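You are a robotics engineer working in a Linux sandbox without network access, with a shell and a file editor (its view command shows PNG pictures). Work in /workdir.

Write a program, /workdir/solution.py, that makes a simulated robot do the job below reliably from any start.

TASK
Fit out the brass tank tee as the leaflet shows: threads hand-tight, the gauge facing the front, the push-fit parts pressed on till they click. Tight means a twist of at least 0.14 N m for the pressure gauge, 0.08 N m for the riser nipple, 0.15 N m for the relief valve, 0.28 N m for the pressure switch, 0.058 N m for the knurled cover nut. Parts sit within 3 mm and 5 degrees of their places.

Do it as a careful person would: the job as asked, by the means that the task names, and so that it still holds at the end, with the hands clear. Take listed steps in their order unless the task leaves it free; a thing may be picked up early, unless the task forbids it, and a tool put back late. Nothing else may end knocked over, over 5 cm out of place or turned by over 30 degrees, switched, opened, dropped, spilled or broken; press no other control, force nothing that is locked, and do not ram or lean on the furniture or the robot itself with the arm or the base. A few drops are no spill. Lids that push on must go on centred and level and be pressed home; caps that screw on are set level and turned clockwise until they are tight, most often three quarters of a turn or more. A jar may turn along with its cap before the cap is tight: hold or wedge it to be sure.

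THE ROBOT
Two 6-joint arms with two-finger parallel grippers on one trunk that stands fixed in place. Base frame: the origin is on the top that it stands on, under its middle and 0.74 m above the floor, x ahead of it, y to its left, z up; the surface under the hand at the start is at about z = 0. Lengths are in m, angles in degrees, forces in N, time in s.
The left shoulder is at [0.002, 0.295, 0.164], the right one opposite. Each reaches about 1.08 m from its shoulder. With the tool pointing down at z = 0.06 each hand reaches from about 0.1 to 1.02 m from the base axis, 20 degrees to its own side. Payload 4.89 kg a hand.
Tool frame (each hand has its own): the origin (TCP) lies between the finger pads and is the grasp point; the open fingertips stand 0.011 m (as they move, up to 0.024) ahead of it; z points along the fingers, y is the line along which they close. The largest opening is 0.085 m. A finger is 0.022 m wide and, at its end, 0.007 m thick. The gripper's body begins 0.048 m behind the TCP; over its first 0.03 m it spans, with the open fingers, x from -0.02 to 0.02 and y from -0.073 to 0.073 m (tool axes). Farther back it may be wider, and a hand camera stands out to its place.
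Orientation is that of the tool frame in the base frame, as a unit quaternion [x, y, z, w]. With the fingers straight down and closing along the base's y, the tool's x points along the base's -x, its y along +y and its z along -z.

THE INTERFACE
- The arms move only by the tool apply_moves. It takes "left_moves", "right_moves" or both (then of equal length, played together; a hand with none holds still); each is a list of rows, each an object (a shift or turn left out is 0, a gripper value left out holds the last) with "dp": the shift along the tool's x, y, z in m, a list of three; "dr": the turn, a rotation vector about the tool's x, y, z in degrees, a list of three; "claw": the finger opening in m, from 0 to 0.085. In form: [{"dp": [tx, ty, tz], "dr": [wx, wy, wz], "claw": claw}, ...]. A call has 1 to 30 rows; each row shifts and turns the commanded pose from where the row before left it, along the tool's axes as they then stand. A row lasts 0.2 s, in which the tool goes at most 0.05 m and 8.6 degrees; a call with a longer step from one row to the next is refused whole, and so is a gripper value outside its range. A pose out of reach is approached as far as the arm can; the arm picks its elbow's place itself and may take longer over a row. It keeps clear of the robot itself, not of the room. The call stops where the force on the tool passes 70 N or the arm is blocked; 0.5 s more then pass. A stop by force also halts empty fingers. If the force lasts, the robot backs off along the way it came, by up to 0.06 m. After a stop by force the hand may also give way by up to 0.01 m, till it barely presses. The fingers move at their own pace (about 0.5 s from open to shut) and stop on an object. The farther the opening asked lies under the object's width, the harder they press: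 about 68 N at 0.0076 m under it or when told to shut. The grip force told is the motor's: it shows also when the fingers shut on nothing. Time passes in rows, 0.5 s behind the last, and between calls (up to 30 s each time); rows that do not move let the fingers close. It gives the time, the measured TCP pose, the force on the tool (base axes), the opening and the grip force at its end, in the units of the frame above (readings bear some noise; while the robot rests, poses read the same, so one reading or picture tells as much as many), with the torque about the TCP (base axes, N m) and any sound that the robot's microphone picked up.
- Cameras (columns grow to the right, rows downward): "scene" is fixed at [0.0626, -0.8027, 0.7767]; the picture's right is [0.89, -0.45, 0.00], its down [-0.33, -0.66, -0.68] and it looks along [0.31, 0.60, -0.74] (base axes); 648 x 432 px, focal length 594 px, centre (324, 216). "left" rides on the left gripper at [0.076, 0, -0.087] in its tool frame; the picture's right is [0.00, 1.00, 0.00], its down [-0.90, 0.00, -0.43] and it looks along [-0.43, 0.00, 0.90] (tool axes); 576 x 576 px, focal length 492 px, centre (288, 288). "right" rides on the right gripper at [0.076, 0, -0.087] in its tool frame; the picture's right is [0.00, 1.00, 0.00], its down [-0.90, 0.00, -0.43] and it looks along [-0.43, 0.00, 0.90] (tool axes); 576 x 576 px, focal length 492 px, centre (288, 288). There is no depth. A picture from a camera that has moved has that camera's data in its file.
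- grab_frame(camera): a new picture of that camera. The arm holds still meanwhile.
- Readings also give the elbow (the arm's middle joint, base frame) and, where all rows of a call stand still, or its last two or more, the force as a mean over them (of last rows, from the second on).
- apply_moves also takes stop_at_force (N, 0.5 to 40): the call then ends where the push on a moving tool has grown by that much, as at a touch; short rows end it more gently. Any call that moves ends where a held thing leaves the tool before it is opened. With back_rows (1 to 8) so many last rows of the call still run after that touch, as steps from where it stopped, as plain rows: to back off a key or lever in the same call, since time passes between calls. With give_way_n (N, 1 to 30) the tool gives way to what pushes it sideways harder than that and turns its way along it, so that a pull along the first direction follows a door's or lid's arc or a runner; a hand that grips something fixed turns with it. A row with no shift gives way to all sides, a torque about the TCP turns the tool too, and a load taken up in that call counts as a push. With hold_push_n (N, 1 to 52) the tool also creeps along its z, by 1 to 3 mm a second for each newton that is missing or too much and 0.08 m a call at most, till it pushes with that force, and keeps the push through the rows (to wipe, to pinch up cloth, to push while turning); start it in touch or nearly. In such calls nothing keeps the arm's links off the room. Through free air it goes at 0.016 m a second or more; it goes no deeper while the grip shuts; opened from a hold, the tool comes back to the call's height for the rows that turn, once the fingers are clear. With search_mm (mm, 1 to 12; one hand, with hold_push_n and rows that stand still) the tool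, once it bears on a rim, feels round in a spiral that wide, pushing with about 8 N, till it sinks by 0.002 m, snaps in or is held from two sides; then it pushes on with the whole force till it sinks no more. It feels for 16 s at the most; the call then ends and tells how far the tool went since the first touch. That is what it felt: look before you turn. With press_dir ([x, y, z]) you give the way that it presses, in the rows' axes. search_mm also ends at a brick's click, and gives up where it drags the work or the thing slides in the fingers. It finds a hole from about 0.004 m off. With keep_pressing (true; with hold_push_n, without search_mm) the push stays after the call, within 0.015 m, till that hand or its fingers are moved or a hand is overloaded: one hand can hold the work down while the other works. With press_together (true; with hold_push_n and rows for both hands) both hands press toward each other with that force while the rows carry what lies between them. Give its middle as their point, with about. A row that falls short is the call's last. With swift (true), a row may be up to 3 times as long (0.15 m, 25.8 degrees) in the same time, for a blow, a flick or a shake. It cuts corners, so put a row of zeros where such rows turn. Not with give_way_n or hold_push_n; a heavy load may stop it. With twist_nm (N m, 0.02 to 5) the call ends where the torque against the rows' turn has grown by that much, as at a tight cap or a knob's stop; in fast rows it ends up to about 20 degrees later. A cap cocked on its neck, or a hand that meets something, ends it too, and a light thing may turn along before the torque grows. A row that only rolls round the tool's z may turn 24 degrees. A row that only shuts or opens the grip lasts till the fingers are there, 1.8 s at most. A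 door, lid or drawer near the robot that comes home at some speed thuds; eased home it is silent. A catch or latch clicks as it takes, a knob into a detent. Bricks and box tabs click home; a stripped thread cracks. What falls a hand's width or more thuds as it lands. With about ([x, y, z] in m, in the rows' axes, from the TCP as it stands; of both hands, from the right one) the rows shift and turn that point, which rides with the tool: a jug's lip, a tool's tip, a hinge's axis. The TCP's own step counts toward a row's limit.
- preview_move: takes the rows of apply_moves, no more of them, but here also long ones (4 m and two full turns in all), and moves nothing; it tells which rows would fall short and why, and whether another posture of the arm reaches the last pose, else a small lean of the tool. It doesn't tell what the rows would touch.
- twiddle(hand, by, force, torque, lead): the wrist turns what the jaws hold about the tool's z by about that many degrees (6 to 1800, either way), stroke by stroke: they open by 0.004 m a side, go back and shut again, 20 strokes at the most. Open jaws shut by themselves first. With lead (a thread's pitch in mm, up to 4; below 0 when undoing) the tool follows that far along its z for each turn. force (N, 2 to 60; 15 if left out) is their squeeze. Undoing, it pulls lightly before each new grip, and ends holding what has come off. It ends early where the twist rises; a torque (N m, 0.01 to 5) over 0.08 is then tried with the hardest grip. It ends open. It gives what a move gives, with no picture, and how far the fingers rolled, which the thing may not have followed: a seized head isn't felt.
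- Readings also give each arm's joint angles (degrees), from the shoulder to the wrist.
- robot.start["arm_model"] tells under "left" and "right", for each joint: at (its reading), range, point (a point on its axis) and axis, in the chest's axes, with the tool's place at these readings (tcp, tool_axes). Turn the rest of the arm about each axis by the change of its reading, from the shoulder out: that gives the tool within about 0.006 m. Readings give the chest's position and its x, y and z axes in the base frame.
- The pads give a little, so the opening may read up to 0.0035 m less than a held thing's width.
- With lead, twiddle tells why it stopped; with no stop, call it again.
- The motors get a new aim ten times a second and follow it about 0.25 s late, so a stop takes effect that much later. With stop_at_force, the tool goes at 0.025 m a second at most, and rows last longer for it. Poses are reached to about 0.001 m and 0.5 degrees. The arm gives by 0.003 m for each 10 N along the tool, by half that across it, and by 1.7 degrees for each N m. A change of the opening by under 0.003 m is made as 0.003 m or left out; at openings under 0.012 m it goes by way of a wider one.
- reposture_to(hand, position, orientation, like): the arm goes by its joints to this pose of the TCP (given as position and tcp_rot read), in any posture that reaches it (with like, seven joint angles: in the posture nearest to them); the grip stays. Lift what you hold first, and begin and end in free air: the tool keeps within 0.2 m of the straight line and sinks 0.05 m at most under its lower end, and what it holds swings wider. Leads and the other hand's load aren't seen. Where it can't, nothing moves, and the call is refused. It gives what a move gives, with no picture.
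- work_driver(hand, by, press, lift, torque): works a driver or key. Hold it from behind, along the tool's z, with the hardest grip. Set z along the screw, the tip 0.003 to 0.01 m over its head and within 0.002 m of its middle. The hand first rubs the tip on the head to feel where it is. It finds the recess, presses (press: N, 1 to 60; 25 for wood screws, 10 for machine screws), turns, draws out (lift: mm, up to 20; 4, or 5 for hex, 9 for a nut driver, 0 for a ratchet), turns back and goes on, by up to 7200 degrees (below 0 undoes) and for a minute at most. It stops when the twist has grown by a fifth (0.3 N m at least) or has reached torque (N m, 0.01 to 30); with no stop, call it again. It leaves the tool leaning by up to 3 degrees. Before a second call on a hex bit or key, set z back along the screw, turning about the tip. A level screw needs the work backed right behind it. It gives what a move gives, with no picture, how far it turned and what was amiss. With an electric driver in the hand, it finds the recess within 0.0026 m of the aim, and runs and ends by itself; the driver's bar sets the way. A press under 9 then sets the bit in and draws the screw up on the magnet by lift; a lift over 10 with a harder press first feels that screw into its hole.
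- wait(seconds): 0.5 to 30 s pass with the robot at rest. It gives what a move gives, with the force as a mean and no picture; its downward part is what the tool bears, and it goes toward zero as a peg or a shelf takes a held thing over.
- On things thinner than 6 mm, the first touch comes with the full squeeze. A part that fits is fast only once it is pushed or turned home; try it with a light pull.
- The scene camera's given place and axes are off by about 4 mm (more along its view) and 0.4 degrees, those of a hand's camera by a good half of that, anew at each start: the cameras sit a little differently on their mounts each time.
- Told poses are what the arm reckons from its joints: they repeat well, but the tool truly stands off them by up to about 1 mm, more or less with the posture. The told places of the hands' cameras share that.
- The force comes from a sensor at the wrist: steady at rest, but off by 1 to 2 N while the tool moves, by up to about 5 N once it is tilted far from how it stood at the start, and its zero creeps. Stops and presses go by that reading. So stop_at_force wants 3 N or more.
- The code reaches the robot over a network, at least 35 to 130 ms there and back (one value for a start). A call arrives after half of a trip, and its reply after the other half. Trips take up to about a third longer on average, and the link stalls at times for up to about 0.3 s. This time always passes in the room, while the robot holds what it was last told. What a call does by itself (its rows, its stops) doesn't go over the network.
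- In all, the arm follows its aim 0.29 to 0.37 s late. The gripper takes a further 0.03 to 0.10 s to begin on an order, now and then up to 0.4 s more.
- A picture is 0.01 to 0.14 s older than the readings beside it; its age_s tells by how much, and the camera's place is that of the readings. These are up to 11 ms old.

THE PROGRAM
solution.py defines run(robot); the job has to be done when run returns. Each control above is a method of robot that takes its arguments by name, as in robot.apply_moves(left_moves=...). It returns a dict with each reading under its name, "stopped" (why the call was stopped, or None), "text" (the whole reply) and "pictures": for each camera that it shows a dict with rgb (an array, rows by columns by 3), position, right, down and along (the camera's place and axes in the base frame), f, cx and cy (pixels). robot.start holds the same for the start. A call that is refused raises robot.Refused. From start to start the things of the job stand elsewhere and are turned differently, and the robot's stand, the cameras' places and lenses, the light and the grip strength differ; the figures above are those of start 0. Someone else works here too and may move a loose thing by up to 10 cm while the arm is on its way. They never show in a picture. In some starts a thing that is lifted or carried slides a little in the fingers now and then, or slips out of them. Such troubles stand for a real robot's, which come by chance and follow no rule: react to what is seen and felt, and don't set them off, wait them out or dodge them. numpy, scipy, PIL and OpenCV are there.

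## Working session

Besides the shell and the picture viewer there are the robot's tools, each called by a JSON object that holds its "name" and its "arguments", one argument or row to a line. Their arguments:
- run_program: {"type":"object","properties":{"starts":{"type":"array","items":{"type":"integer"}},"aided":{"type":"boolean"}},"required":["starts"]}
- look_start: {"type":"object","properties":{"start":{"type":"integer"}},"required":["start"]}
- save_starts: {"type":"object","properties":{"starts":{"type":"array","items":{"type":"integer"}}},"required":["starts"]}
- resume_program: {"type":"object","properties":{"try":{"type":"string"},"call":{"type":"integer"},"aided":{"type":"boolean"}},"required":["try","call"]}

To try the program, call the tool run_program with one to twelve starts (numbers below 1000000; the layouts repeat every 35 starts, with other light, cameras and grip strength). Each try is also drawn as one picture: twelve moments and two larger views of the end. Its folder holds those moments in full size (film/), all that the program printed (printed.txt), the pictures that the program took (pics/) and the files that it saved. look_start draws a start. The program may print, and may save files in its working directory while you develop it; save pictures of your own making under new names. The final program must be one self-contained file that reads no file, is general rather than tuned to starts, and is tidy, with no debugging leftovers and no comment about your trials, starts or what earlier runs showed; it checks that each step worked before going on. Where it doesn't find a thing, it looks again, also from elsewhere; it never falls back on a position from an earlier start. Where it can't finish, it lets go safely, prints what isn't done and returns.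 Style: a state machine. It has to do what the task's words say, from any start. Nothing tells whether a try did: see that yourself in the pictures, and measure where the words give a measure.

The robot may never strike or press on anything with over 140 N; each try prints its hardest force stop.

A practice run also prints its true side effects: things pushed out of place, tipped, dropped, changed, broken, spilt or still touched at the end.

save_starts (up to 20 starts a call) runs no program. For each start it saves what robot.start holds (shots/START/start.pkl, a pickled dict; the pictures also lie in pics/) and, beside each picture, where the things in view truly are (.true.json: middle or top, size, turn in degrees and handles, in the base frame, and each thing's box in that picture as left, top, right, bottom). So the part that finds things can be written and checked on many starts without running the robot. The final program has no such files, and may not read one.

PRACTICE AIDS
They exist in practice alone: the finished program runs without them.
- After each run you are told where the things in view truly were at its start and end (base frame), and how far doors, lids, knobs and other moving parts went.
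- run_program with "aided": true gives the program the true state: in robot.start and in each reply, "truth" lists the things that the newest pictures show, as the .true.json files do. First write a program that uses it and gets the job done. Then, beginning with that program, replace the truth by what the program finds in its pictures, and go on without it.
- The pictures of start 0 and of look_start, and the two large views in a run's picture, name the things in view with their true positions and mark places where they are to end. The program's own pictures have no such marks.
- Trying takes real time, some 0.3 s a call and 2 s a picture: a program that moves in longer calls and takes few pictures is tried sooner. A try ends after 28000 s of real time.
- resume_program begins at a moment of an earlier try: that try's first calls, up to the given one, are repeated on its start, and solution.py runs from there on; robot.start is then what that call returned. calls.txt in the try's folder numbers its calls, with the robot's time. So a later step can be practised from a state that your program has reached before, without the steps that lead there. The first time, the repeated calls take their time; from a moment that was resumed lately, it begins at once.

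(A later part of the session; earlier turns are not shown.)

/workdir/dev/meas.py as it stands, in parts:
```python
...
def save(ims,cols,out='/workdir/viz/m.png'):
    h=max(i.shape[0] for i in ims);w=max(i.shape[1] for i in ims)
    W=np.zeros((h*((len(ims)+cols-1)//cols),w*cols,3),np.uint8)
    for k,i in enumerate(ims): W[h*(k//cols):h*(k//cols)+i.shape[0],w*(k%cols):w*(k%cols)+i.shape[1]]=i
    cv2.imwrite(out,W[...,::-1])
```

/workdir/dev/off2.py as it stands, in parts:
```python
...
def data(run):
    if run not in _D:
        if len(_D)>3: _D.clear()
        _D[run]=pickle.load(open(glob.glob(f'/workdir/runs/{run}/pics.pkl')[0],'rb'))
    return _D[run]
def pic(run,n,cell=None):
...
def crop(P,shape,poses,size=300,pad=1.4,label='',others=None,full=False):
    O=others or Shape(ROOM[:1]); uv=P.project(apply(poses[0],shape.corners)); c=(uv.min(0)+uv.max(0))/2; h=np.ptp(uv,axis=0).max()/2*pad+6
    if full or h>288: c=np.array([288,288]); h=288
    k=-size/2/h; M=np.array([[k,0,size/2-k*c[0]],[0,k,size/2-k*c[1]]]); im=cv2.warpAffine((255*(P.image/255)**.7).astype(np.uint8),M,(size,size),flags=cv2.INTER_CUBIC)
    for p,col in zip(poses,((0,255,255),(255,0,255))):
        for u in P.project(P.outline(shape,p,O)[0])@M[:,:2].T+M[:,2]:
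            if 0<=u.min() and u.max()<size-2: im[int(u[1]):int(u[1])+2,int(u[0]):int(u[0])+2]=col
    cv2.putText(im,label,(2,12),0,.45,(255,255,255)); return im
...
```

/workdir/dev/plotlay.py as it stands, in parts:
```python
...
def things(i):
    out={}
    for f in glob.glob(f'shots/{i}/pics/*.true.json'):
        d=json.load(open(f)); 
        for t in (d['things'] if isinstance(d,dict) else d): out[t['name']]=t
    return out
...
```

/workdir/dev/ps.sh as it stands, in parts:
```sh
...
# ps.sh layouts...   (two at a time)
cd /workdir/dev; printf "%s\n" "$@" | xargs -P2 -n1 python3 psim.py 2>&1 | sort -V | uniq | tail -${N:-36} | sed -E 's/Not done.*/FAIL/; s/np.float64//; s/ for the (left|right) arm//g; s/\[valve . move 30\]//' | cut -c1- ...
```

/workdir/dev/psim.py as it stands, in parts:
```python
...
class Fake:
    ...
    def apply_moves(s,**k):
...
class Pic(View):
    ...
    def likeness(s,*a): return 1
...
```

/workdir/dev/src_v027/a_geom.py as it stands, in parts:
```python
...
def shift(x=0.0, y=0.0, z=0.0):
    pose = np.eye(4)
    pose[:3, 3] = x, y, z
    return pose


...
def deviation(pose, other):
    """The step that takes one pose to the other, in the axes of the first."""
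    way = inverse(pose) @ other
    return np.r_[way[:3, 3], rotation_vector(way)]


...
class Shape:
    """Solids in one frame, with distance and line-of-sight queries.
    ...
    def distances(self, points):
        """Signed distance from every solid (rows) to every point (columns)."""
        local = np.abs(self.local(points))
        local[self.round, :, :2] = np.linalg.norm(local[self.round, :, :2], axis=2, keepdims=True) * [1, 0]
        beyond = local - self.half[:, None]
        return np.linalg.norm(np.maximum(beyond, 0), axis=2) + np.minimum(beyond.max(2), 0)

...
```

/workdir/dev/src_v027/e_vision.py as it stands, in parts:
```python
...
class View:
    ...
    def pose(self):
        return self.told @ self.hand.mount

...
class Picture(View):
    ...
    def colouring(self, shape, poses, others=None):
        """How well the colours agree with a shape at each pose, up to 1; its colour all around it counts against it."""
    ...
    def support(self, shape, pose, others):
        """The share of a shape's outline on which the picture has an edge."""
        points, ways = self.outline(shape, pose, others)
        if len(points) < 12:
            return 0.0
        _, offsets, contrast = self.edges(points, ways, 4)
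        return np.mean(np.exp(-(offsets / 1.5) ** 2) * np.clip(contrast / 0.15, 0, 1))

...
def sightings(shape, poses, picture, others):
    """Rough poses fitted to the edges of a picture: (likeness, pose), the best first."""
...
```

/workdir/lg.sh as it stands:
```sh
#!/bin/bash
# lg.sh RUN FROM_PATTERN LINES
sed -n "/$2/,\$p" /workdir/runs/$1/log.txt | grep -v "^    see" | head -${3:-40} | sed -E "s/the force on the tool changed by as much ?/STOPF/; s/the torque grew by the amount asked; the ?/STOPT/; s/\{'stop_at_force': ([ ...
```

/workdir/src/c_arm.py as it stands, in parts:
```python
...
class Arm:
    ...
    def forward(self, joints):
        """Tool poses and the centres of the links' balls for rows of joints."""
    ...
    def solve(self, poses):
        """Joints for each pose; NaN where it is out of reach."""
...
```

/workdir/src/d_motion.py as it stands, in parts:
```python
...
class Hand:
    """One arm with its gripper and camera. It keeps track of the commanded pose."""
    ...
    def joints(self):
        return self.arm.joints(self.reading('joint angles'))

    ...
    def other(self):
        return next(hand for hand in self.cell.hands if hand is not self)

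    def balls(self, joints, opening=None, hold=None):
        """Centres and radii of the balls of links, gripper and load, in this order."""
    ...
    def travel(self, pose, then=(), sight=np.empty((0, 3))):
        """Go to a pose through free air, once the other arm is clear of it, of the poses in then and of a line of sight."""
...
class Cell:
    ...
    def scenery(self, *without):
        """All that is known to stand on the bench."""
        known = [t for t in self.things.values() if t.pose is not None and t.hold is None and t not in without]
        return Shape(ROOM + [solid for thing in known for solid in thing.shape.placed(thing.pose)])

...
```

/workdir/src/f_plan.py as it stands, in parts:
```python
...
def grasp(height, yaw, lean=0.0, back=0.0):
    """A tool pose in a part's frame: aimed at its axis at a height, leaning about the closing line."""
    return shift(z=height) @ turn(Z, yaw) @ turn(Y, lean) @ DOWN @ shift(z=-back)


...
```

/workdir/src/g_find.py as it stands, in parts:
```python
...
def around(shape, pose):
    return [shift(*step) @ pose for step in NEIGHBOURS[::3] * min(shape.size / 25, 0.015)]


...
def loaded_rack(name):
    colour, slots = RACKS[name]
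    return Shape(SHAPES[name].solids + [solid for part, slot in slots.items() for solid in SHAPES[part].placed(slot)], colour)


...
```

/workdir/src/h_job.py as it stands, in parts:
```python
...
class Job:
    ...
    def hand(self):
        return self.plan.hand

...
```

```bash
cd /workdir/dev; cat > t6.py <<'E'
import sys; sys.argv=['x']
from off2 import *
d=data('030_start108')['pics']; k=max(i for i,p in enumerate(d) if p['state']==('check','relief')); cell,P=pic('030_start108',k)
print([h.joints.round() for h in cell.hands], [h.pose[:3,3] for h in cell.hands])
k2=k+1; c2,_=pic('030_start108',k2); print(d[k2]['state'],[h.joints.round() for h in c2.hands])
L,R=cell.hands; goal=L.arm.solve(cell.things['switch'].pose@grasp(.049+APPROACH,-90))[0]
def run(s,legs): print(s.name,[l[-1].round() for l in legs],[len(l) for l in legs]); raise SystemExit
Hand.run=run
L.travel(L.arm.forward(goal)[0][0],[cell.things['switch'].pose@grasp(.049,-90)])
E
python3 t6.py
```

```text
[array([ 35., -20., 105.,  85.,  -0.,  -0.]), array([ 30., -22., 128., 105.,   0.,  32.])] [array([0.4658, 0.0898, 0.3871]), array([ 0.4708, -0.3759,  0.3099])]
('pick', 'switch') [array([ -68.,   51.,   44.,   95.,   -0., -157.]), array([-35., -20., 105.,  85.,   0.,   0.])]
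right [array([-35., -20., 105.,  85.,  -0.,   0.])] [13]
```

```bash
cd /workdir; cat > solution.py <<'E'
def run(robot):
    s = robot.start
    keep = lambda t: [l for l in t.split('\n') if not l.startswith(('left_', 'right_', 'chest', 't:'))]
    print(keep(s['text']), s['left_joint angles'], s['right_joint angles'], s['right_position'])
    if s['t'] > 700:
        r = robot.preview_move(left_moves=[{'dp': [0, 0, 0.015]}] * 3); print(keep(r['text']))
        r = robot.apply_moves(left_moves=[{'dp': [0, 0, 0.015]}] * 2); print(keep(r['text']), r['left_position'], r['stopped'])
E
```

```text
(no output)
```

{"name": "resume_program", "arguments": {
  "try": "030_start39",
  "call": 329
}}

```text
start 39: the program ran to its end; ended at 771 s after 2 calls; force stops 0; side effects: none; picture: runs/033_start39/film.png
truly, at the start (base frame, m): switch cover middle [0.182, -0.363, 0.026], turned 130.0 degrees; pressure gauge middle [0.267, 0.14, 0.067], turned -90.0 degrees; relief valve middle [0.423, 0.14, 0.067], turned -90.0 degrees; riser nipple middle [0.346, 0.14, 0.057], turned -90.0 degrees; pressure switch middle [0.296, -0.44, 0.064], turned -90.0 degrees; push-fit ball valve middle [0.141, 0.256, 0.019], turned 77.0 degrees; blue pipe stub middle [0.411, -0.44, 0.061], turned -90.0 degrees; push-fit end cap middle [0.09, -0.083, 0.016], turned 59.0 degrees; leaflet middle [0.518, -0.123, 0.133], turned -86.0 degrees
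truly, at the end (base frame, m): switch cover middle [0.167, -0.326, 0.026], turned 121.0 degrees; relief valve middle [0.313, -0.195, 0.109], turned -90.0 degrees; pressure switch middle [0.316, -0.11, 0.208], turned 90.0 degrees; knurled cover nut middle [0.309, -0.693, 0.008], turned -55.0 degrees; push-fit ball valve middle [0.141, 0.256, 0.019], turned 77.0 degrees; blue pipe stub middle [0.411, -0.44, 0.061], turned -90.0 degrees; push-fit end cap middle [0.09, -0.083, 0.016], turned 59.0 degrees; leaflet middle [0.518, -0.123, 0.133], turned -86.0 degrees
['taken'] [73.6, 33.9, 0.0, 93.0, 146.3, 94.9, 13.3] [-125.0, -20.0, 0.0, 105.0, 85.0, 90.1, 0.2] [-0.0288, -0.7794, 0.3555]
["left hand would fall short: row 1, 2, 3 (row 1: the arm would meet the robot's body; short by 0.015 m and 0.0 degrees; no clear posture reaches the last pose from here)"]
["left hand out of reach, approached as far as the arm can: row 1 (row 1: the arm would meet the robot's body; short by 0.015 m and 0.0 degrees)", "left joints allow a turn about the tool's z of: [0.0, -10.0]", 'head pan, tilt: [-19.6, 60.3]'] [0.1562, -0.3077, 0.0869] None
```

{"name": "resume_program", "arguments": {
  "try": "030_start108",
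  "call": 235
}}

```text
start 108: the program ran to its end; ended at 549 s after 0 calls; force stops 0; side effects: none; picture: runs/034_start108/film.png
truly, at the start (base frame, m): switch cover middle [0.364, -0.559, 0.026], turned 104.0 degrees; pressure gauge middle [0.216, 0.19, 0.067], turned -90.0 degrees; relief valve middle [0.373, 0.19, 0.067], turned -90.0 degrees; riser nipple middle [0.296, 0.19, 0.057], turned -90.0 degrees; pressure switch middle [0.246, -0.39, 0.064], turned -90.0 degrees; knurled cover nut middle [0.294, -0.568, 0.008], turned -20.0 degrees; push-fit ball valve middle [0.428, 0.099, 0.019], turned 14.0 degrees; blue pipe stub middle [0.361, -0.39, 0.061], turned -90.0 degrees; push-fit end cap middle [0.274, 0.302, 0.016], turned -54.0 degrees; leaflet middle [0.571, -0.216, 0.133], turned -72.0 degrees
truly, at the end (base frame, m): switch cover middle [0.364, -0.559, 0.026], turned 104.0 degrees; pressure gauge middle [0.266, 0.025, 0.11], turned -94.0 degrees; relief valve middle [0.263, -0.145, 0.109], turned -90.0 degrees; riser nipple middle [0.266, -0.06, 0.122], turned -135.0 degrees; pressure switch middle [0.246, -0.39, 0.064], turned -90.0 degrees; knurled cover nut middle [0.294, -0.568, 0.008], turned -20.0 degrees; push-fit ball valve middle [0.428, 0.099, 0.019], turned 14.0 degrees; blue pipe stub middle [0.361, -0.39, 0.061], turned -90.0 degrees; push-fit end cap middle [0.274, 0.302, 0.016], turned -54.0 degrees; leaflet middle [0.571, -0.216, 0.133], turned -72.0 degrees
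["right joints allow a turn about the tool's z of: [170.0, -170.0]"] [-35.1, -20.2, 0.0, 105.2, 85.1, 90.0, 0.0] [-36.0, -20.7, 0.0, 105.3, 84.4, 89.9, -0.3] [0.4132, -0.511, 0.3559]
```

```bash
cd /workdir/dev; cat > t6.py <<'E'
import sys; sys.argv=['x']
from off2 import *
for n in (41,44,47):
    cell,P=pic('030_start39',n); h=P.hand; c,r=h.balls(h.joints); c=c[0]; o,orr=h.other.balls(h.other.joints); o=o[0]
    D=np.linalg.norm(c[:,None]-o,axis=2)-r[:,None]-orr; i,j=np.unravel_index(D.argmin(),D.shape); R=Shape(ROOM[4:]).distances(c[8:])-r[8:]; a,b=np.unravel_index(R.argmin(),R.shape)
    print(n,h.name,h.pose[:3,3],'other arm',i,j,D.min().round(3),c[i],o[j],'room',a,b+8,R.min().round(3), 'column only',D[:,:4].min().round(3),h.other.joints.round())
cell,P=pic('030_start48',6); c2,_=pic('030_start48',30); sh=loaded_rack('left rack'); O=cell.scenery(); p0=c2.things['left rack'].pose
print(P.hand.name,P.eye, deviation(np.eye(4),c2.hands[0].mount))
for M in (np.eye(4),c2.hands[0].mount):
    P.hand.mount=M; print([(round(l,2),(p[:2,3]*1000).round(1).tolist()) for l,p in sightings(sh,around(sh,p0),P,O)][:5])
ims=[crop(P,sh,[p0],420,pad=1.05)]
for n in (22,23):
    cell,P=pic('030_start48',n); t=cell.things['gauge']; O=cell.scenery(t); tp=shift(.2665,.14,.029); print(n,P.meta['state'],P.likeness(t.shape,tp,O),P.support(t.shape,tp,O),P.colouring(t.shape,tp[None],O)); ims.append(crop(P,t.shape,[t.pose,tp],420,others=O))
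save(ims,3)
E
python3 t6.py | sed 's/np.float64//g'; cd ..; ./lg.sh 030_start108 "^carry gauge" 70 150 | sed '/^find/q' | sed -n '1,9p;$!{h;d}' ; ./lg.sh 030_start108 "^tighten gauge" 70 150 | sed '/^find/q' | tail -7
```

```text
41 left [0.4747 0.0033 0.2959] other arm 65 2 0.027 [ 0.0984 -0.3137  0.1528] [ 0.0601 -0.4199  0.154 ] room 3 55 0.041 column only 0.027 [-125.  -20.  105.   85.   -0.    0.]
44 left [0.4747 0.0033 0.2959] other arm 54 2 0.026 [ 0.0994 -0.315   0.1518] [ 0.0601 -0.4199  0.154 ] room 3 46 0.04 column only 0.026 [-125.  -20.  105.   85.    0.   -0.]
47 left [0.4747 0.0033 0.2959] other arm 65 2 0.026 [ 0.0995 -0.3147  0.1519] [ 0.0601 -0.4199  0.154 ] room 3 55 0.041 column only 0.026 [-125.  -20.  105.   85.    0.    0.]
left [0.3487 0.3203 0.3244] [-0.0027 -0.0011 -0.0042  0.1601  0.0153  0.0354]
[((0.52), [349.8, 136.2]), ((0.52), [349.8, 136.2]), ((0.52), [349.8, 136.2]), ((0.52), [349.8, 136.2]), ((0.52), [349.9, 136.2])]
[((0.68), [346.5, 138.9]), ((0.68), [346.4, 138.9]), ((0.68), [346.4, 138.9]), ((0.68), [346.4, 139.0]), ((0.16), [346.2, 119.7])]
22 ('pick', 'gauge') 0.343166340737112 0.6967905903965257 [0.0532]
23 ('pick', 'gauge') 0.012486456817309081 0.506195296943073 [-0.2492]
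carry gauge left t=136 real=137
 fit 22 L0.00 s0.53 [ 0.2 -0.2 -0.9] [-0. 0. -0.] [265.2 26.6 142.7] y-0.3  true [0.266,0.024,0.18] y0 t0 z0.142
 fit 22 L0.00 s0.57 [ 0.5 0.2 -1.5] [-0.3 -0.4 0. ] [265.6 26.8 143.3] y-0.3 up[ 0. -0.01 1. ] true [0.266,0.024,0.18] y0 t0 z0.142
 fit 22 L0.00 s0.47 [ 3.8 0.1 -8.1] [-0.3 0.9 0. ] [265.6 30.1 142.9] y-0.3 up[0. 0.02 1. ] true [0.266,0.024,0.18] y0 t0 z0.142
start_thread gauge left t=141 real=143
 . l {hold_push_n: 8,press_dir: [0.00031138495935551804,-0.0008746085526881566,0.9999995690495506]} p[0.2656,0.0264,0.1392] r-45.4 F[-1.3,2.8,6.5] M0.
 . l t0.3 p[0.2661,0.0271,0.1368] r-59.2 F[2.6,3.0,1.1] M0.04 w0.0228 
 . l f18 p[0.2661,0.0271,0.1368] r-59.2 F[2.2,3.4,-0.2] M0.03 w0.0228 STOPF
tighten gauge left t=150 real=152
 . l t0.22399999999999998 p[0.2653,0.0261,0.1341] r-166.1 F[-2.5,1.3,-0.1] M0.04 w0.0228 
 . l t0.22399999999999998 p[0.2659,0.0252,0.1351] r-23.3 F[0.1,0.2,3.1] M0.07 w0.0228 
 . l t0.22399999999999998 p[0.2658,0.025,0.135] r-49.7 F[0.3,-0.2,0.2] M0.04 w0.0228 STOPT
release gauge left t=254 real=247
check gauge left t=256 real=249
 fit 23 L0.10 s0.63 [-0.2 0.7 0. ] [-0. -0. -4.3] [265.5 26.5 72. ] y-4.5  true [0.266,0.025,0.11] y-4 t0 z0.072
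find nipple left t=256 real=251
```

```bash
cd /workdir; ls; ls dev; wc -l src/*.py; cat mk.sh; cat src/a_geom.py src/b_parts.py
```

```text
__pycache__
dev
last.sh
lg.sh
mk.sh
pics
runs
shots
solution.py
src
start0
viz
aid.py
ba.py
cal0.pkl
capture.py
circ.py
col.py
det.py
dims.py
e1.py
e2.py
e3.py
e4.py
e5.py
e6.py
e7.py
e8.py
ev.py
exp_catch.py
exp_fold.py
exp_post.py
fake.py
g1.py
inhand.py
lib0.py
m1.py
m2.py
m3.py
meas.py
mont.py
off.py
off2.py
opt.py
opt2.py
ov.py
plotlay.py
ps.sh
psim.py
rnd.py
round.py
short.py
show.py
spy.py
src_v024
src_v027
t1.py
t2.py
t3.py
t4.py
t5.py
t6.py
tab.py
trust.py
  230 src/a_geom.py
  109 src/b_parts.py
   97 src/c_arm.py
  260 src/d_motion.py
  250 src/e_vision.py
  143 src/f_plan.py
  158 src/g_find.py
  327 src/h_job.py
 1574 total
#!/bin/bash
cd /workdir; cat src/[a-h]_*.py "$@" > solution.py; python3 -m py_compile solution.py
from collections import Counter
from contextlib import suppress
from dataclasses import dataclass
from functools import cache, cached_property
from itertools import chain, islice, product

import cv2
import numpy as np
from scipy.spatial import ConvexHull
from scipy.spatial.transform import Rotation


# ---------------------------------------------------------------- poses and solids

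X, Y, Z = np.eye(3)
DOWN = np.diag([-1.0, 1.0, -1.0, 1.0])
CUBE = np.array(list(product((-1, 1), repeat=3)))
NEIGHBOURS = np.array(list(product((0, -1, 1), repeat=3)))
BEARINGS = np.array([(np.sqrt(1 - z * z) * np.cos(2.4 * k), np.sqrt(1 - z * z) * np.sin(2.4 * k), z) for k, z in enumerate(np.linspace(-1, 1, 200))])
RING = np.array([(np.cos(a), np.sin(a), end) for a in np.radians(range(0, 360, 15)) for end in (-1, 1)])


class Setback(Exception):
    """A step did not work; the state machine decides what to try next."""


def shift(x=0.0, y=0.0, z=0.0):
    pose = np.eye(4)
    pose[:3, 3] = x, y, z
    return pose


def turn(axis, degrees):
    pose = np.eye(4)
    pose[:3, :3] = cv2.Rodrigues(np.radians(degrees) * np.asarray(axis, float))[0]
    return pose


def inverse(pose):
    return np.linalg.inv(pose)


def apply(pose, points):
    return np.asarray(points) @ pose[:3, :3].T + pose[:3, 3]


def unit(vectors):
    return vectors / np.maximum(np.linalg.norm(vectors, axis=-1, keepdims=True), 1e-12)


def rotation_vector(pose):
    return Rotation.from_matrix(pose[:3, :3]).as_rotvec(degrees=True)


def nudge(step):
    """A shift by step[:3] and a turn by step[3:] degrees."""
    return shift(*step[:3]) @ turn(step[3:], 1)


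def deviation(pose, other):
    """The step that takes one pose to the other, in the axes of the first."""
    way = inverse(pose) @ other
    return np.r_[way[:3, 3], rotation_vector(way)]


def heading(pose):
    """Turn of a pose about the vertical, in degrees."""
    return np.degrees(np.arctan2(-pose[0, 1], pose[1, 1]))


def wrap(degrees, period=360.0):
    return (degrees + period / 2) % period - period / 2


def between(start, end, stride, sweep):
    """Poses along the straight way from start (left out) to end."""
    way, spin = end[:3, 3] - start[:3, 3], rotation_vector(inverse(start) @ end)
    count = max(1, int(np.ceil(max(np.linalg.norm(way) / stride, np.linalg.norm(spin) / sweep))))
    return np.array([shift(*way * k) @ start @ turn(spin, k) for k in np.arange(1, count + 1) / count])


@dataclass(frozen=True)
class Solid:
    """A box, or a cylinder about its own z. Only sharp solids give edges to fit."""
    colour: str
    round: bool
    pose: np.ndarray
    half: np.ndarray
    sharp: bool = True


def block(colour, xs, ys, zs, sharp=True):
    """A box from its spans in mm; a single number is a centred length."""
    spans = np.array([s if isinstance(s, tuple) else (-s / 2, s / 2) for s in (xs, ys, zs)]) / 1000
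    return Solid(colour, False, shift(*spans.mean(1)), np.ptp(spans, axis=1) / 2, sharp)


def drum(colour, width, span, axis='z', at=(0, 0, 0), sharp=True):
    """A cylinder from its diameter and its span along an axis, in mm."""
    lying = {'x': turn(Y, 90), 'y': turn(X, -90), 'z': np.eye(4)}[axis]
    pose = shift(*np.divide(at, 1000)) @ lying @ shift(z=sum(span) / 2000)
    return Solid(colour, True, pose, np.array([width, width, span[1] - span[0]]) / 2000, sharp)


class Shape:
    """Solids in one frame, with distance and line-of-sight queries.

    It is looked for by its colour. A sided shape is a round body with something at its side.
    """

    def __init__(self, solids, colour=None, sided=False):
        self.solids = list(solids)
        self.colour, self.sided = colour or self.solids[0].colour, sided
        self.inward = np.array([inverse(s.pose) for s in self.solids])
        self.half = np.array([s.half for s in self.solids])
        self.round = np.array([s.round for s in self.solids])
        self.plain = self.round.all() and np.allclose(self.inward[:, :2, 2:], 0)

    def placed(self, pose):
        return [Solid(s.colour, s.round, pose @ s.pose, s.half, s.sharp) for s in self.solids]

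    def local(self, points):
        return points @ self.inward[:, :3, :3].transpose(0, 2, 1) + self.inward[:, None, :3, 3]

    def distances(self, points):
        """Signed distance from every solid (rows) to every point (columns)."""
        local = np.abs(self.local(points))
        local[self.round, :, :2] = np.linalg.norm(local[self.round, :, :2], axis=2, keepdims=True) * [1, 0]
        beyond = local - self.half[:, None]
        return np.linalg.norm(np.maximum(beyond, 0), axis=2) + np.minimum(beyond.max(2), 0)

    def hits(self, eye, rays, shrink=0.0):
        """Where each ray enters each solid, in ray lengths; inf where it misses."""
        start = self.local(eye[None])
        way = rays @ self.inward[:, :3, :3].transpose(0, 2, 1) + 1e-12
        half = np.maximum(self.half - shrink, 1e-6)[:, None]
        enter, leave = (-np.sign(way) * half - start) / way, (np.sign(way) * half - start) / way
        start, way, radius = start[self.round, :, :2], way[self.round, :, :2], half[self.round, :, 0]
        a, b, c = (way ** 2).sum(2), (start * way).sum(2), (start ** 2).sum(2) - radius ** 2
        square = b * b - a * c
        root = np.where(square > 0, np.sqrt(np.abs(square)), -1.0)
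        enter[self.round, :, 0], leave[self.round, :, 0] = (-b - root) / a, (-b + root) / a
        enter, leave = enter.max(2), leave.min(2)
        return np.where((enter < leave) & (leave > 0), enter, np.inf)

    def in_sight(self, eye, points, shrink=0.0004):
        return self.hits(eye, points - eye, shrink).min(0) > 1

    def outline(self, eye, spacing):
        """Points and directions along the edges and silhouettes that are in sight from eye."""
        points, ways = [], []
        for solid, seen_from in zip(self.solids, self.local(eye[None])[:, 0]):
            if not solid.sharp:
                continue
            half = solid.half
            if solid.round:
                angle = np.linspace(0, 2 * np.pi, max(12, int(2 * np.pi * half[0] / spacing)), endpoint=False)
                rim = np.c_[np.cos(angle), np.sin(angle), 0 * angle]
                pieces = [(rim * half + end * half * Z, np.cross(Z, rim)) for end in (-1, 1)]
                spread = np.arccos(min(1.0, half[0] / max(np.hypot(*seen_from[:2]), 1e-9)))
                flanks = np.arctan2(seen_from[1], seen_from[0]) + np.array([-spread, spread])
                lines = [(np.cos(a) * X + np.sin(a) * Y, 2) for a in flanks]
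            else:
                pieces = []
                lines = [(np.roll([0, a, b], k), k) for k in range(3) for a, b in product((-1, 1), repeat=2)]
            for middle, k in lines:
                count = int(2 * half[k] / spacing)
                spots = (2 * np.arange(count)[:, None] + 1 - count) / max(count, 1) * np.eye(3)[k]
                pieces.append(((middle + spots) * half, np.tile(np.eye(3)[k], (count, 1))))
            points += [apply(solid.pose, p) for p, _ in pieces]
            ways += [w @ solid.pose[:3, :3].T for _, w in pieces]
        points, ways = np.concatenate(points), np.concatenate(ways)
        seen = self.in_sight(eye, points)
        return points[seen], ways[seen]

    @cache
    def skin(self, spacing):
        """Points all over the outer surface, with their normals and the index of their solid."""
        points, normals, owners = [], [], []
        for index, solid in enumerate(self.solids):
            ticks = [np.linspace(-1, 1, 2 * max(1, round(2 * h / spacing)) + 1)[1::2] for h in solid.half]
            for k, end in product(range(3), (-1.0, 1.0)):
                face = np.array(list(product(*ticks[:k], [end], *ticks[k + 1:])))
                normal = np.tile(end * np.eye(3)[k], (len(face), 1))
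                if solid.round and k < 2:
                    normal = unit(face * [1, 1, 0])
                    face = normal + face * Z
                keep = (np.hypot(*face[:, :2].T) < 1.001) | (not solid.round)
                points.append(apply(solid.pose, face[keep] * solid.half))
                normals.append(normal[keep] @ solid.pose[:3, :3].T)
                owners += [index] * keep.sum()
        points, normals = np.concatenate(points), np.concatenate(normals)
        outer = self.distances(points + 0.0002 * normals).min(0) > 0
        return points[outer], normals[outer], np.array(owners)[outer]

    @cached_property
    def middle(self):
        return self.skin(self.size / 20)[0].mean(0)

    @cached_property
    def size(self):
        return np.linalg.norm(np.ptp(self.corners, axis=0))

    @cached_property
    def corners(self):
        return np.concatenate([apply(s.pose, s.half * (RING if s.round else CUBE)) for s in self.solids])

    @cached_property
    def rests(self):
        """The poses in which it can stand or lie on a flat top at the origin, upright first."""
        planes = ConvexHull(self.corners).equations
        heights = -planes @ np.r_[self.middle, 1]
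        feet = self.middle + heights[:, None] * planes[:, :3]
        steady = (feet @ planes[:, :3].T + planes[:, 3]).max(1) < 0.0002
        rests = [np.eye(4)]
        for plane in planes[steady][np.argsort(heights[steady])]:
            up = -plane[:3]
            if all(abs(up[2] - rest[2, 2]) > 0.2 if self.plain else up @ rest[2, :3] < 0.9 for rest in rests):
                tip = turn(Y, -np.degrees(np.arccos(np.clip(up[2], -1, 1)))) @ turn(Z, -np.degrees(np.arctan2(up[1], up[0])))
                rests.append(shift(z=-plane[3]) @ tip)
        return rests

    @cached_property
    def looks(self):
        """For each colour: points of the surface, their normals, and how fully they show from each of the BEARINGS."""
        points, normals, owners = self.skin(self.size / 12)
        colours = np.array([solid.colour for solid in self.solids])[owners]
        eyes = self.middle + 4 * self.size * BEARINGS
        shown = np.maximum(BEARINGS @ normals.T, 0) * [self.in_sight(eye, points) for eye in eyes]
        return {str(c): (points[colours == c], normals[colours == c], shown[:, colours == c]) for c in np.unique(colours)}


# ---------------------------------------------------------------- what the kit looks like (mm)

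def lathe(axis, at, start, *sections):
    """Drums end to end from start; each section is (colour, diameter, where it ends)."""
    starts = [start] + [end for _, _, end in sections]
    return [drum(colour, width, (begin, end), axis, at) for begin, (colour, width, end) in zip(starts, sections)]


def screws(top, *places):
    return [drum('grey', 7.3, (top - 1, top + 0.5), at=(x, y, 0)) for x, y in places]


def port(y, bore, boss):
    return lathe('z', (0, y, 0), 55, ('brass', boss, 79.7), ('dark', bore, 79.8))


def clamp(y):
    return [drum('grey', 38.6, (y - 9.7, y + 9.7), 'y', (0, 0, 47.3)), block('grey', 64.5, (y - 9.7, y + 9.7), (46, 53.2))]


SHAPES = {
    'tee': Shape([
        block('wood', 90, 382, (0, 15.3)), *screws(15.3, *product((-30, 30), (-175.8, 175.8))),
        drum('brass', 32.6, (-170, 170), 'y', (0, 0, 49.8)), *clamp(82.9), *clamp(-85.9),
        drum('brass', 44, (160, 180), 'y', (0, 0, 49), sharp=False), drum('brass', 38, (-180, -160), 'y', (0, 0, 49), sharp=False),
        *port(125, 15.8, 23.6), *port(40, 15.8, 23.6), *port(-45, 23.4, 31.2), drum('brass', 29, (55, 77), at=(0, -125, 0), sharp=False),
        *lathe('z', (0, -125, 0), 77, ('copper', 22, 107), ('shade', 19.5, 107.1))], 'brass'),
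    'left rack': Shape([block('wood', 250, 70, (0, 37.5)), *screws(37.5, (-116, 26), (116, -26))]),
    'right rack': Shape([block('wood', 220, 90, (0, 37.5)), *screws(37.5, (-101, 36), (101, -36))]),
    'leaflet': Shape([
        *Shape([block('grey', (0, 1), 421, (0, 316))]).placed(shift(-0.0955) @ turn(Y, 29)),
        block('grey', (-20, 96), 400, (0, 130), sharp=False)]),
    'gauge': Shape([
        *lathe('x', (0, 0, 48.9), -16.1, ('dial', 49.5, -16), ('dark', 55, -9.2), ('grey', 53.7, 7.2), ('grey', 49.3, 11.5)),
        drum('brass', 15, (9, 23), sharp=False), drum('brass', 13, (0, 9))], 'grey'),
    'nipple': Shape(lathe('z', (0, 0, 0), 0, ('brass', 13.2, 101.3), ('shade', 8.1, 101.4))),
    'relief': Shape([
        drum('brass', 21, (0, 9)), drum('brass', 29, (9, 22.4), sharp=False),
        *lathe('z', (0, 0, 0), 22.4, ('brass', 26.6, 52.7), ('brass', 26.3, 73.6), ('red', 22.4, 75.5)),
        *lathe('x', (0, 0, 36.8), -21.4, ('shade', 16.5, -21.3), ('brass', 22.7, 0))], sided=True),
    'switch': Shape([
        block('grey', 56.5, 84, (17.3, 23.6)), block('dark', 44.5, 74.8, (23.6, 40.6)), block('grey', 29.6, 50, (40.6, 49.2)),
        drum('grey', 20, (0, 17.3)), *lathe('z', (0, 0, 0), 49.2, ('dark', 15.4, 69), ('grey', 16.8, 71), ('grey', 4.9, 87.5))]),
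    'cover': Shape([block('grey', 56, 86, (0, 52)), drum('dark', 7, (51.6, 52.1))]),
    'nut': Shape(lathe('z', (0, 0, 0), 0, ('brass', 15.5, 13.6), ('brass', 11.7, 16))),
    'valve': Shape([
        *lathe('z', (0, 0, 0), -0.1, ('shade', 24.5, 0), ('grey', 30.9, 5), ('brass', 34.8, 27.2), ('brass', 34.8, 54.8), ('brass', 34.8, 77),
               ('blue', 30.9, 82), ('shade', 24.5, 82.1)),
        drum('brass', 12, (-29.4, 0), 'x', (0, 0, 41)), block('red', (-33.5, -29.4), 45.5, (35.5, 46.5))], 'brass', sided=True),
    'pipe': Shape(lathe('z', (0, 0, 0), 0, ('blue', 21.9, 109.5), ('shade', 16.9, 109.6))),
    'cap': Shape(lathe('z', (0, 0, 0), 0, ('grey', 31.2, 4.5), ('brass', 34.6, 26.7), ('brass', 30.7, 29.4), ('brass', 27.8, 30.8)), 'brass'),
}
# For each rack: the colour that gives it away, and where the feet of its parts stand in it.
RACKS = {
    'left rack': ('red', {'gauge': shift(-0.08, 0, 0.029), 'nipple': shift(0, 0, 0.006), 'relief': shift(0.08, 0, 0.029)}),
    'right rack': ('blue', {'switch': shift(-0.0502, 0, 0.02), 'pipe': shift(0.0645, 0, 0.006)}),
}
BENCH = np.array([(-0.35, -0.68), (0.49, 0.68)])  # its corners, from the tee


@dataclass(frozen=True)
class Handle:
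    """A place where a part can be gripped."""
    height: float     # over its foot
    width: float      # between the pads
    jaws: tuple = ()  # headings of the tool that meet its flats; empty where it is round


@dataclass(frozen=True)
class Step:
    """How one part is held and fitted. Its frame stands at its foot, turned as it is to end."""
    part: str
    title: str
    joint: str          # 'thread', 'push' or 'slip'
    base: str           # what it goes onto
    seat: tuple         # its foot when home, in the frame of the base
    repeat: int         # the turn after which it looks the same; 0 for any
    hold: float         # height of the TCP over its foot while it is fitted
    handles: tuple      # the first is the one it is fitted by
    twist: float = 0.0  # the torque to turn it to, well over the least that counts as tight
    pitch: float = 0.0  # how far its thread draws it down in a turn
    turns: int = 3      # from the start of its thread till it is tight

    @property
    def width(self):
        return self.handles[0].width

    @property
    def jaws(self):
        return self.handles[0].jaws


FLATS, EDGES, HEXAGON = (90, 270), (0, 180), tuple(range(0, 360, 60))
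STEPS = [
    Step('gauge', 'pressure gauge', 'thread', 'tee', (0, 0.125, 0.072), 360, 0.061,
         (Handle(0.052, 0.0228, FLATS), Handle(0.049, 0.054, EDGES)), 0.32, 0.0014),
    Step('nipple', 'riser nipple', 'thread', 'tee', (0, 0.04, 0.072), 0, 0.088,
         (Handle(0.075, 0.0133), Handle(0.03, 0.0133)), 0.17, 0.0014),
    Step('relief', 'relief valve', 'thread', 'tee', (0, -0.045, 0.072), 360, 0.079, (Handle(0.063, 0.0248, HEXAGON),), 0.33, 0.0018),
    Step('switch', 'pressure switch', 'thread', 'tee', (0, 0.04, 0.164), 180, 0.049,
         (Handle(0.033, 0.046, FLATS), Handle(0.061, 0.0155)), 0.48, 0.0014),
    Step('cover', 'switch cover', 'slip', 'switch', (0, 0, 0.028), 180, 0.045, (Handle(0.03, 0.056, FLATS), Handle(0.05, 0.056, FLATS), Handle(0.06, 0.056, FLATS))),
    Step('nut', 'knurled cover nut', 'thread', 'switch', (0, 0, 0.08), 0, 0.028, (Handle(0.008, 0.0153),), 0.12, 0.0009, 6),
    Step('valve', 'ball valve', 'push', 'tee', (0, -0.125, 0.083), 360, 0.076, (Handle(0.066, 0.034), Handle(0.017, 0.034))),
    Step('pipe', 'blue pipe', 'push', 'valve', (0, 0, 0.057), 0, 0.098, (Handle(0.085, 0.022), Handle(0.03, 0.022))),
    Step('cap', 'end cap', 'push', 'pipe', (0, 0, 0.085), 0, 0.027, (Handle(0.016, 0.034),)),
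]
```

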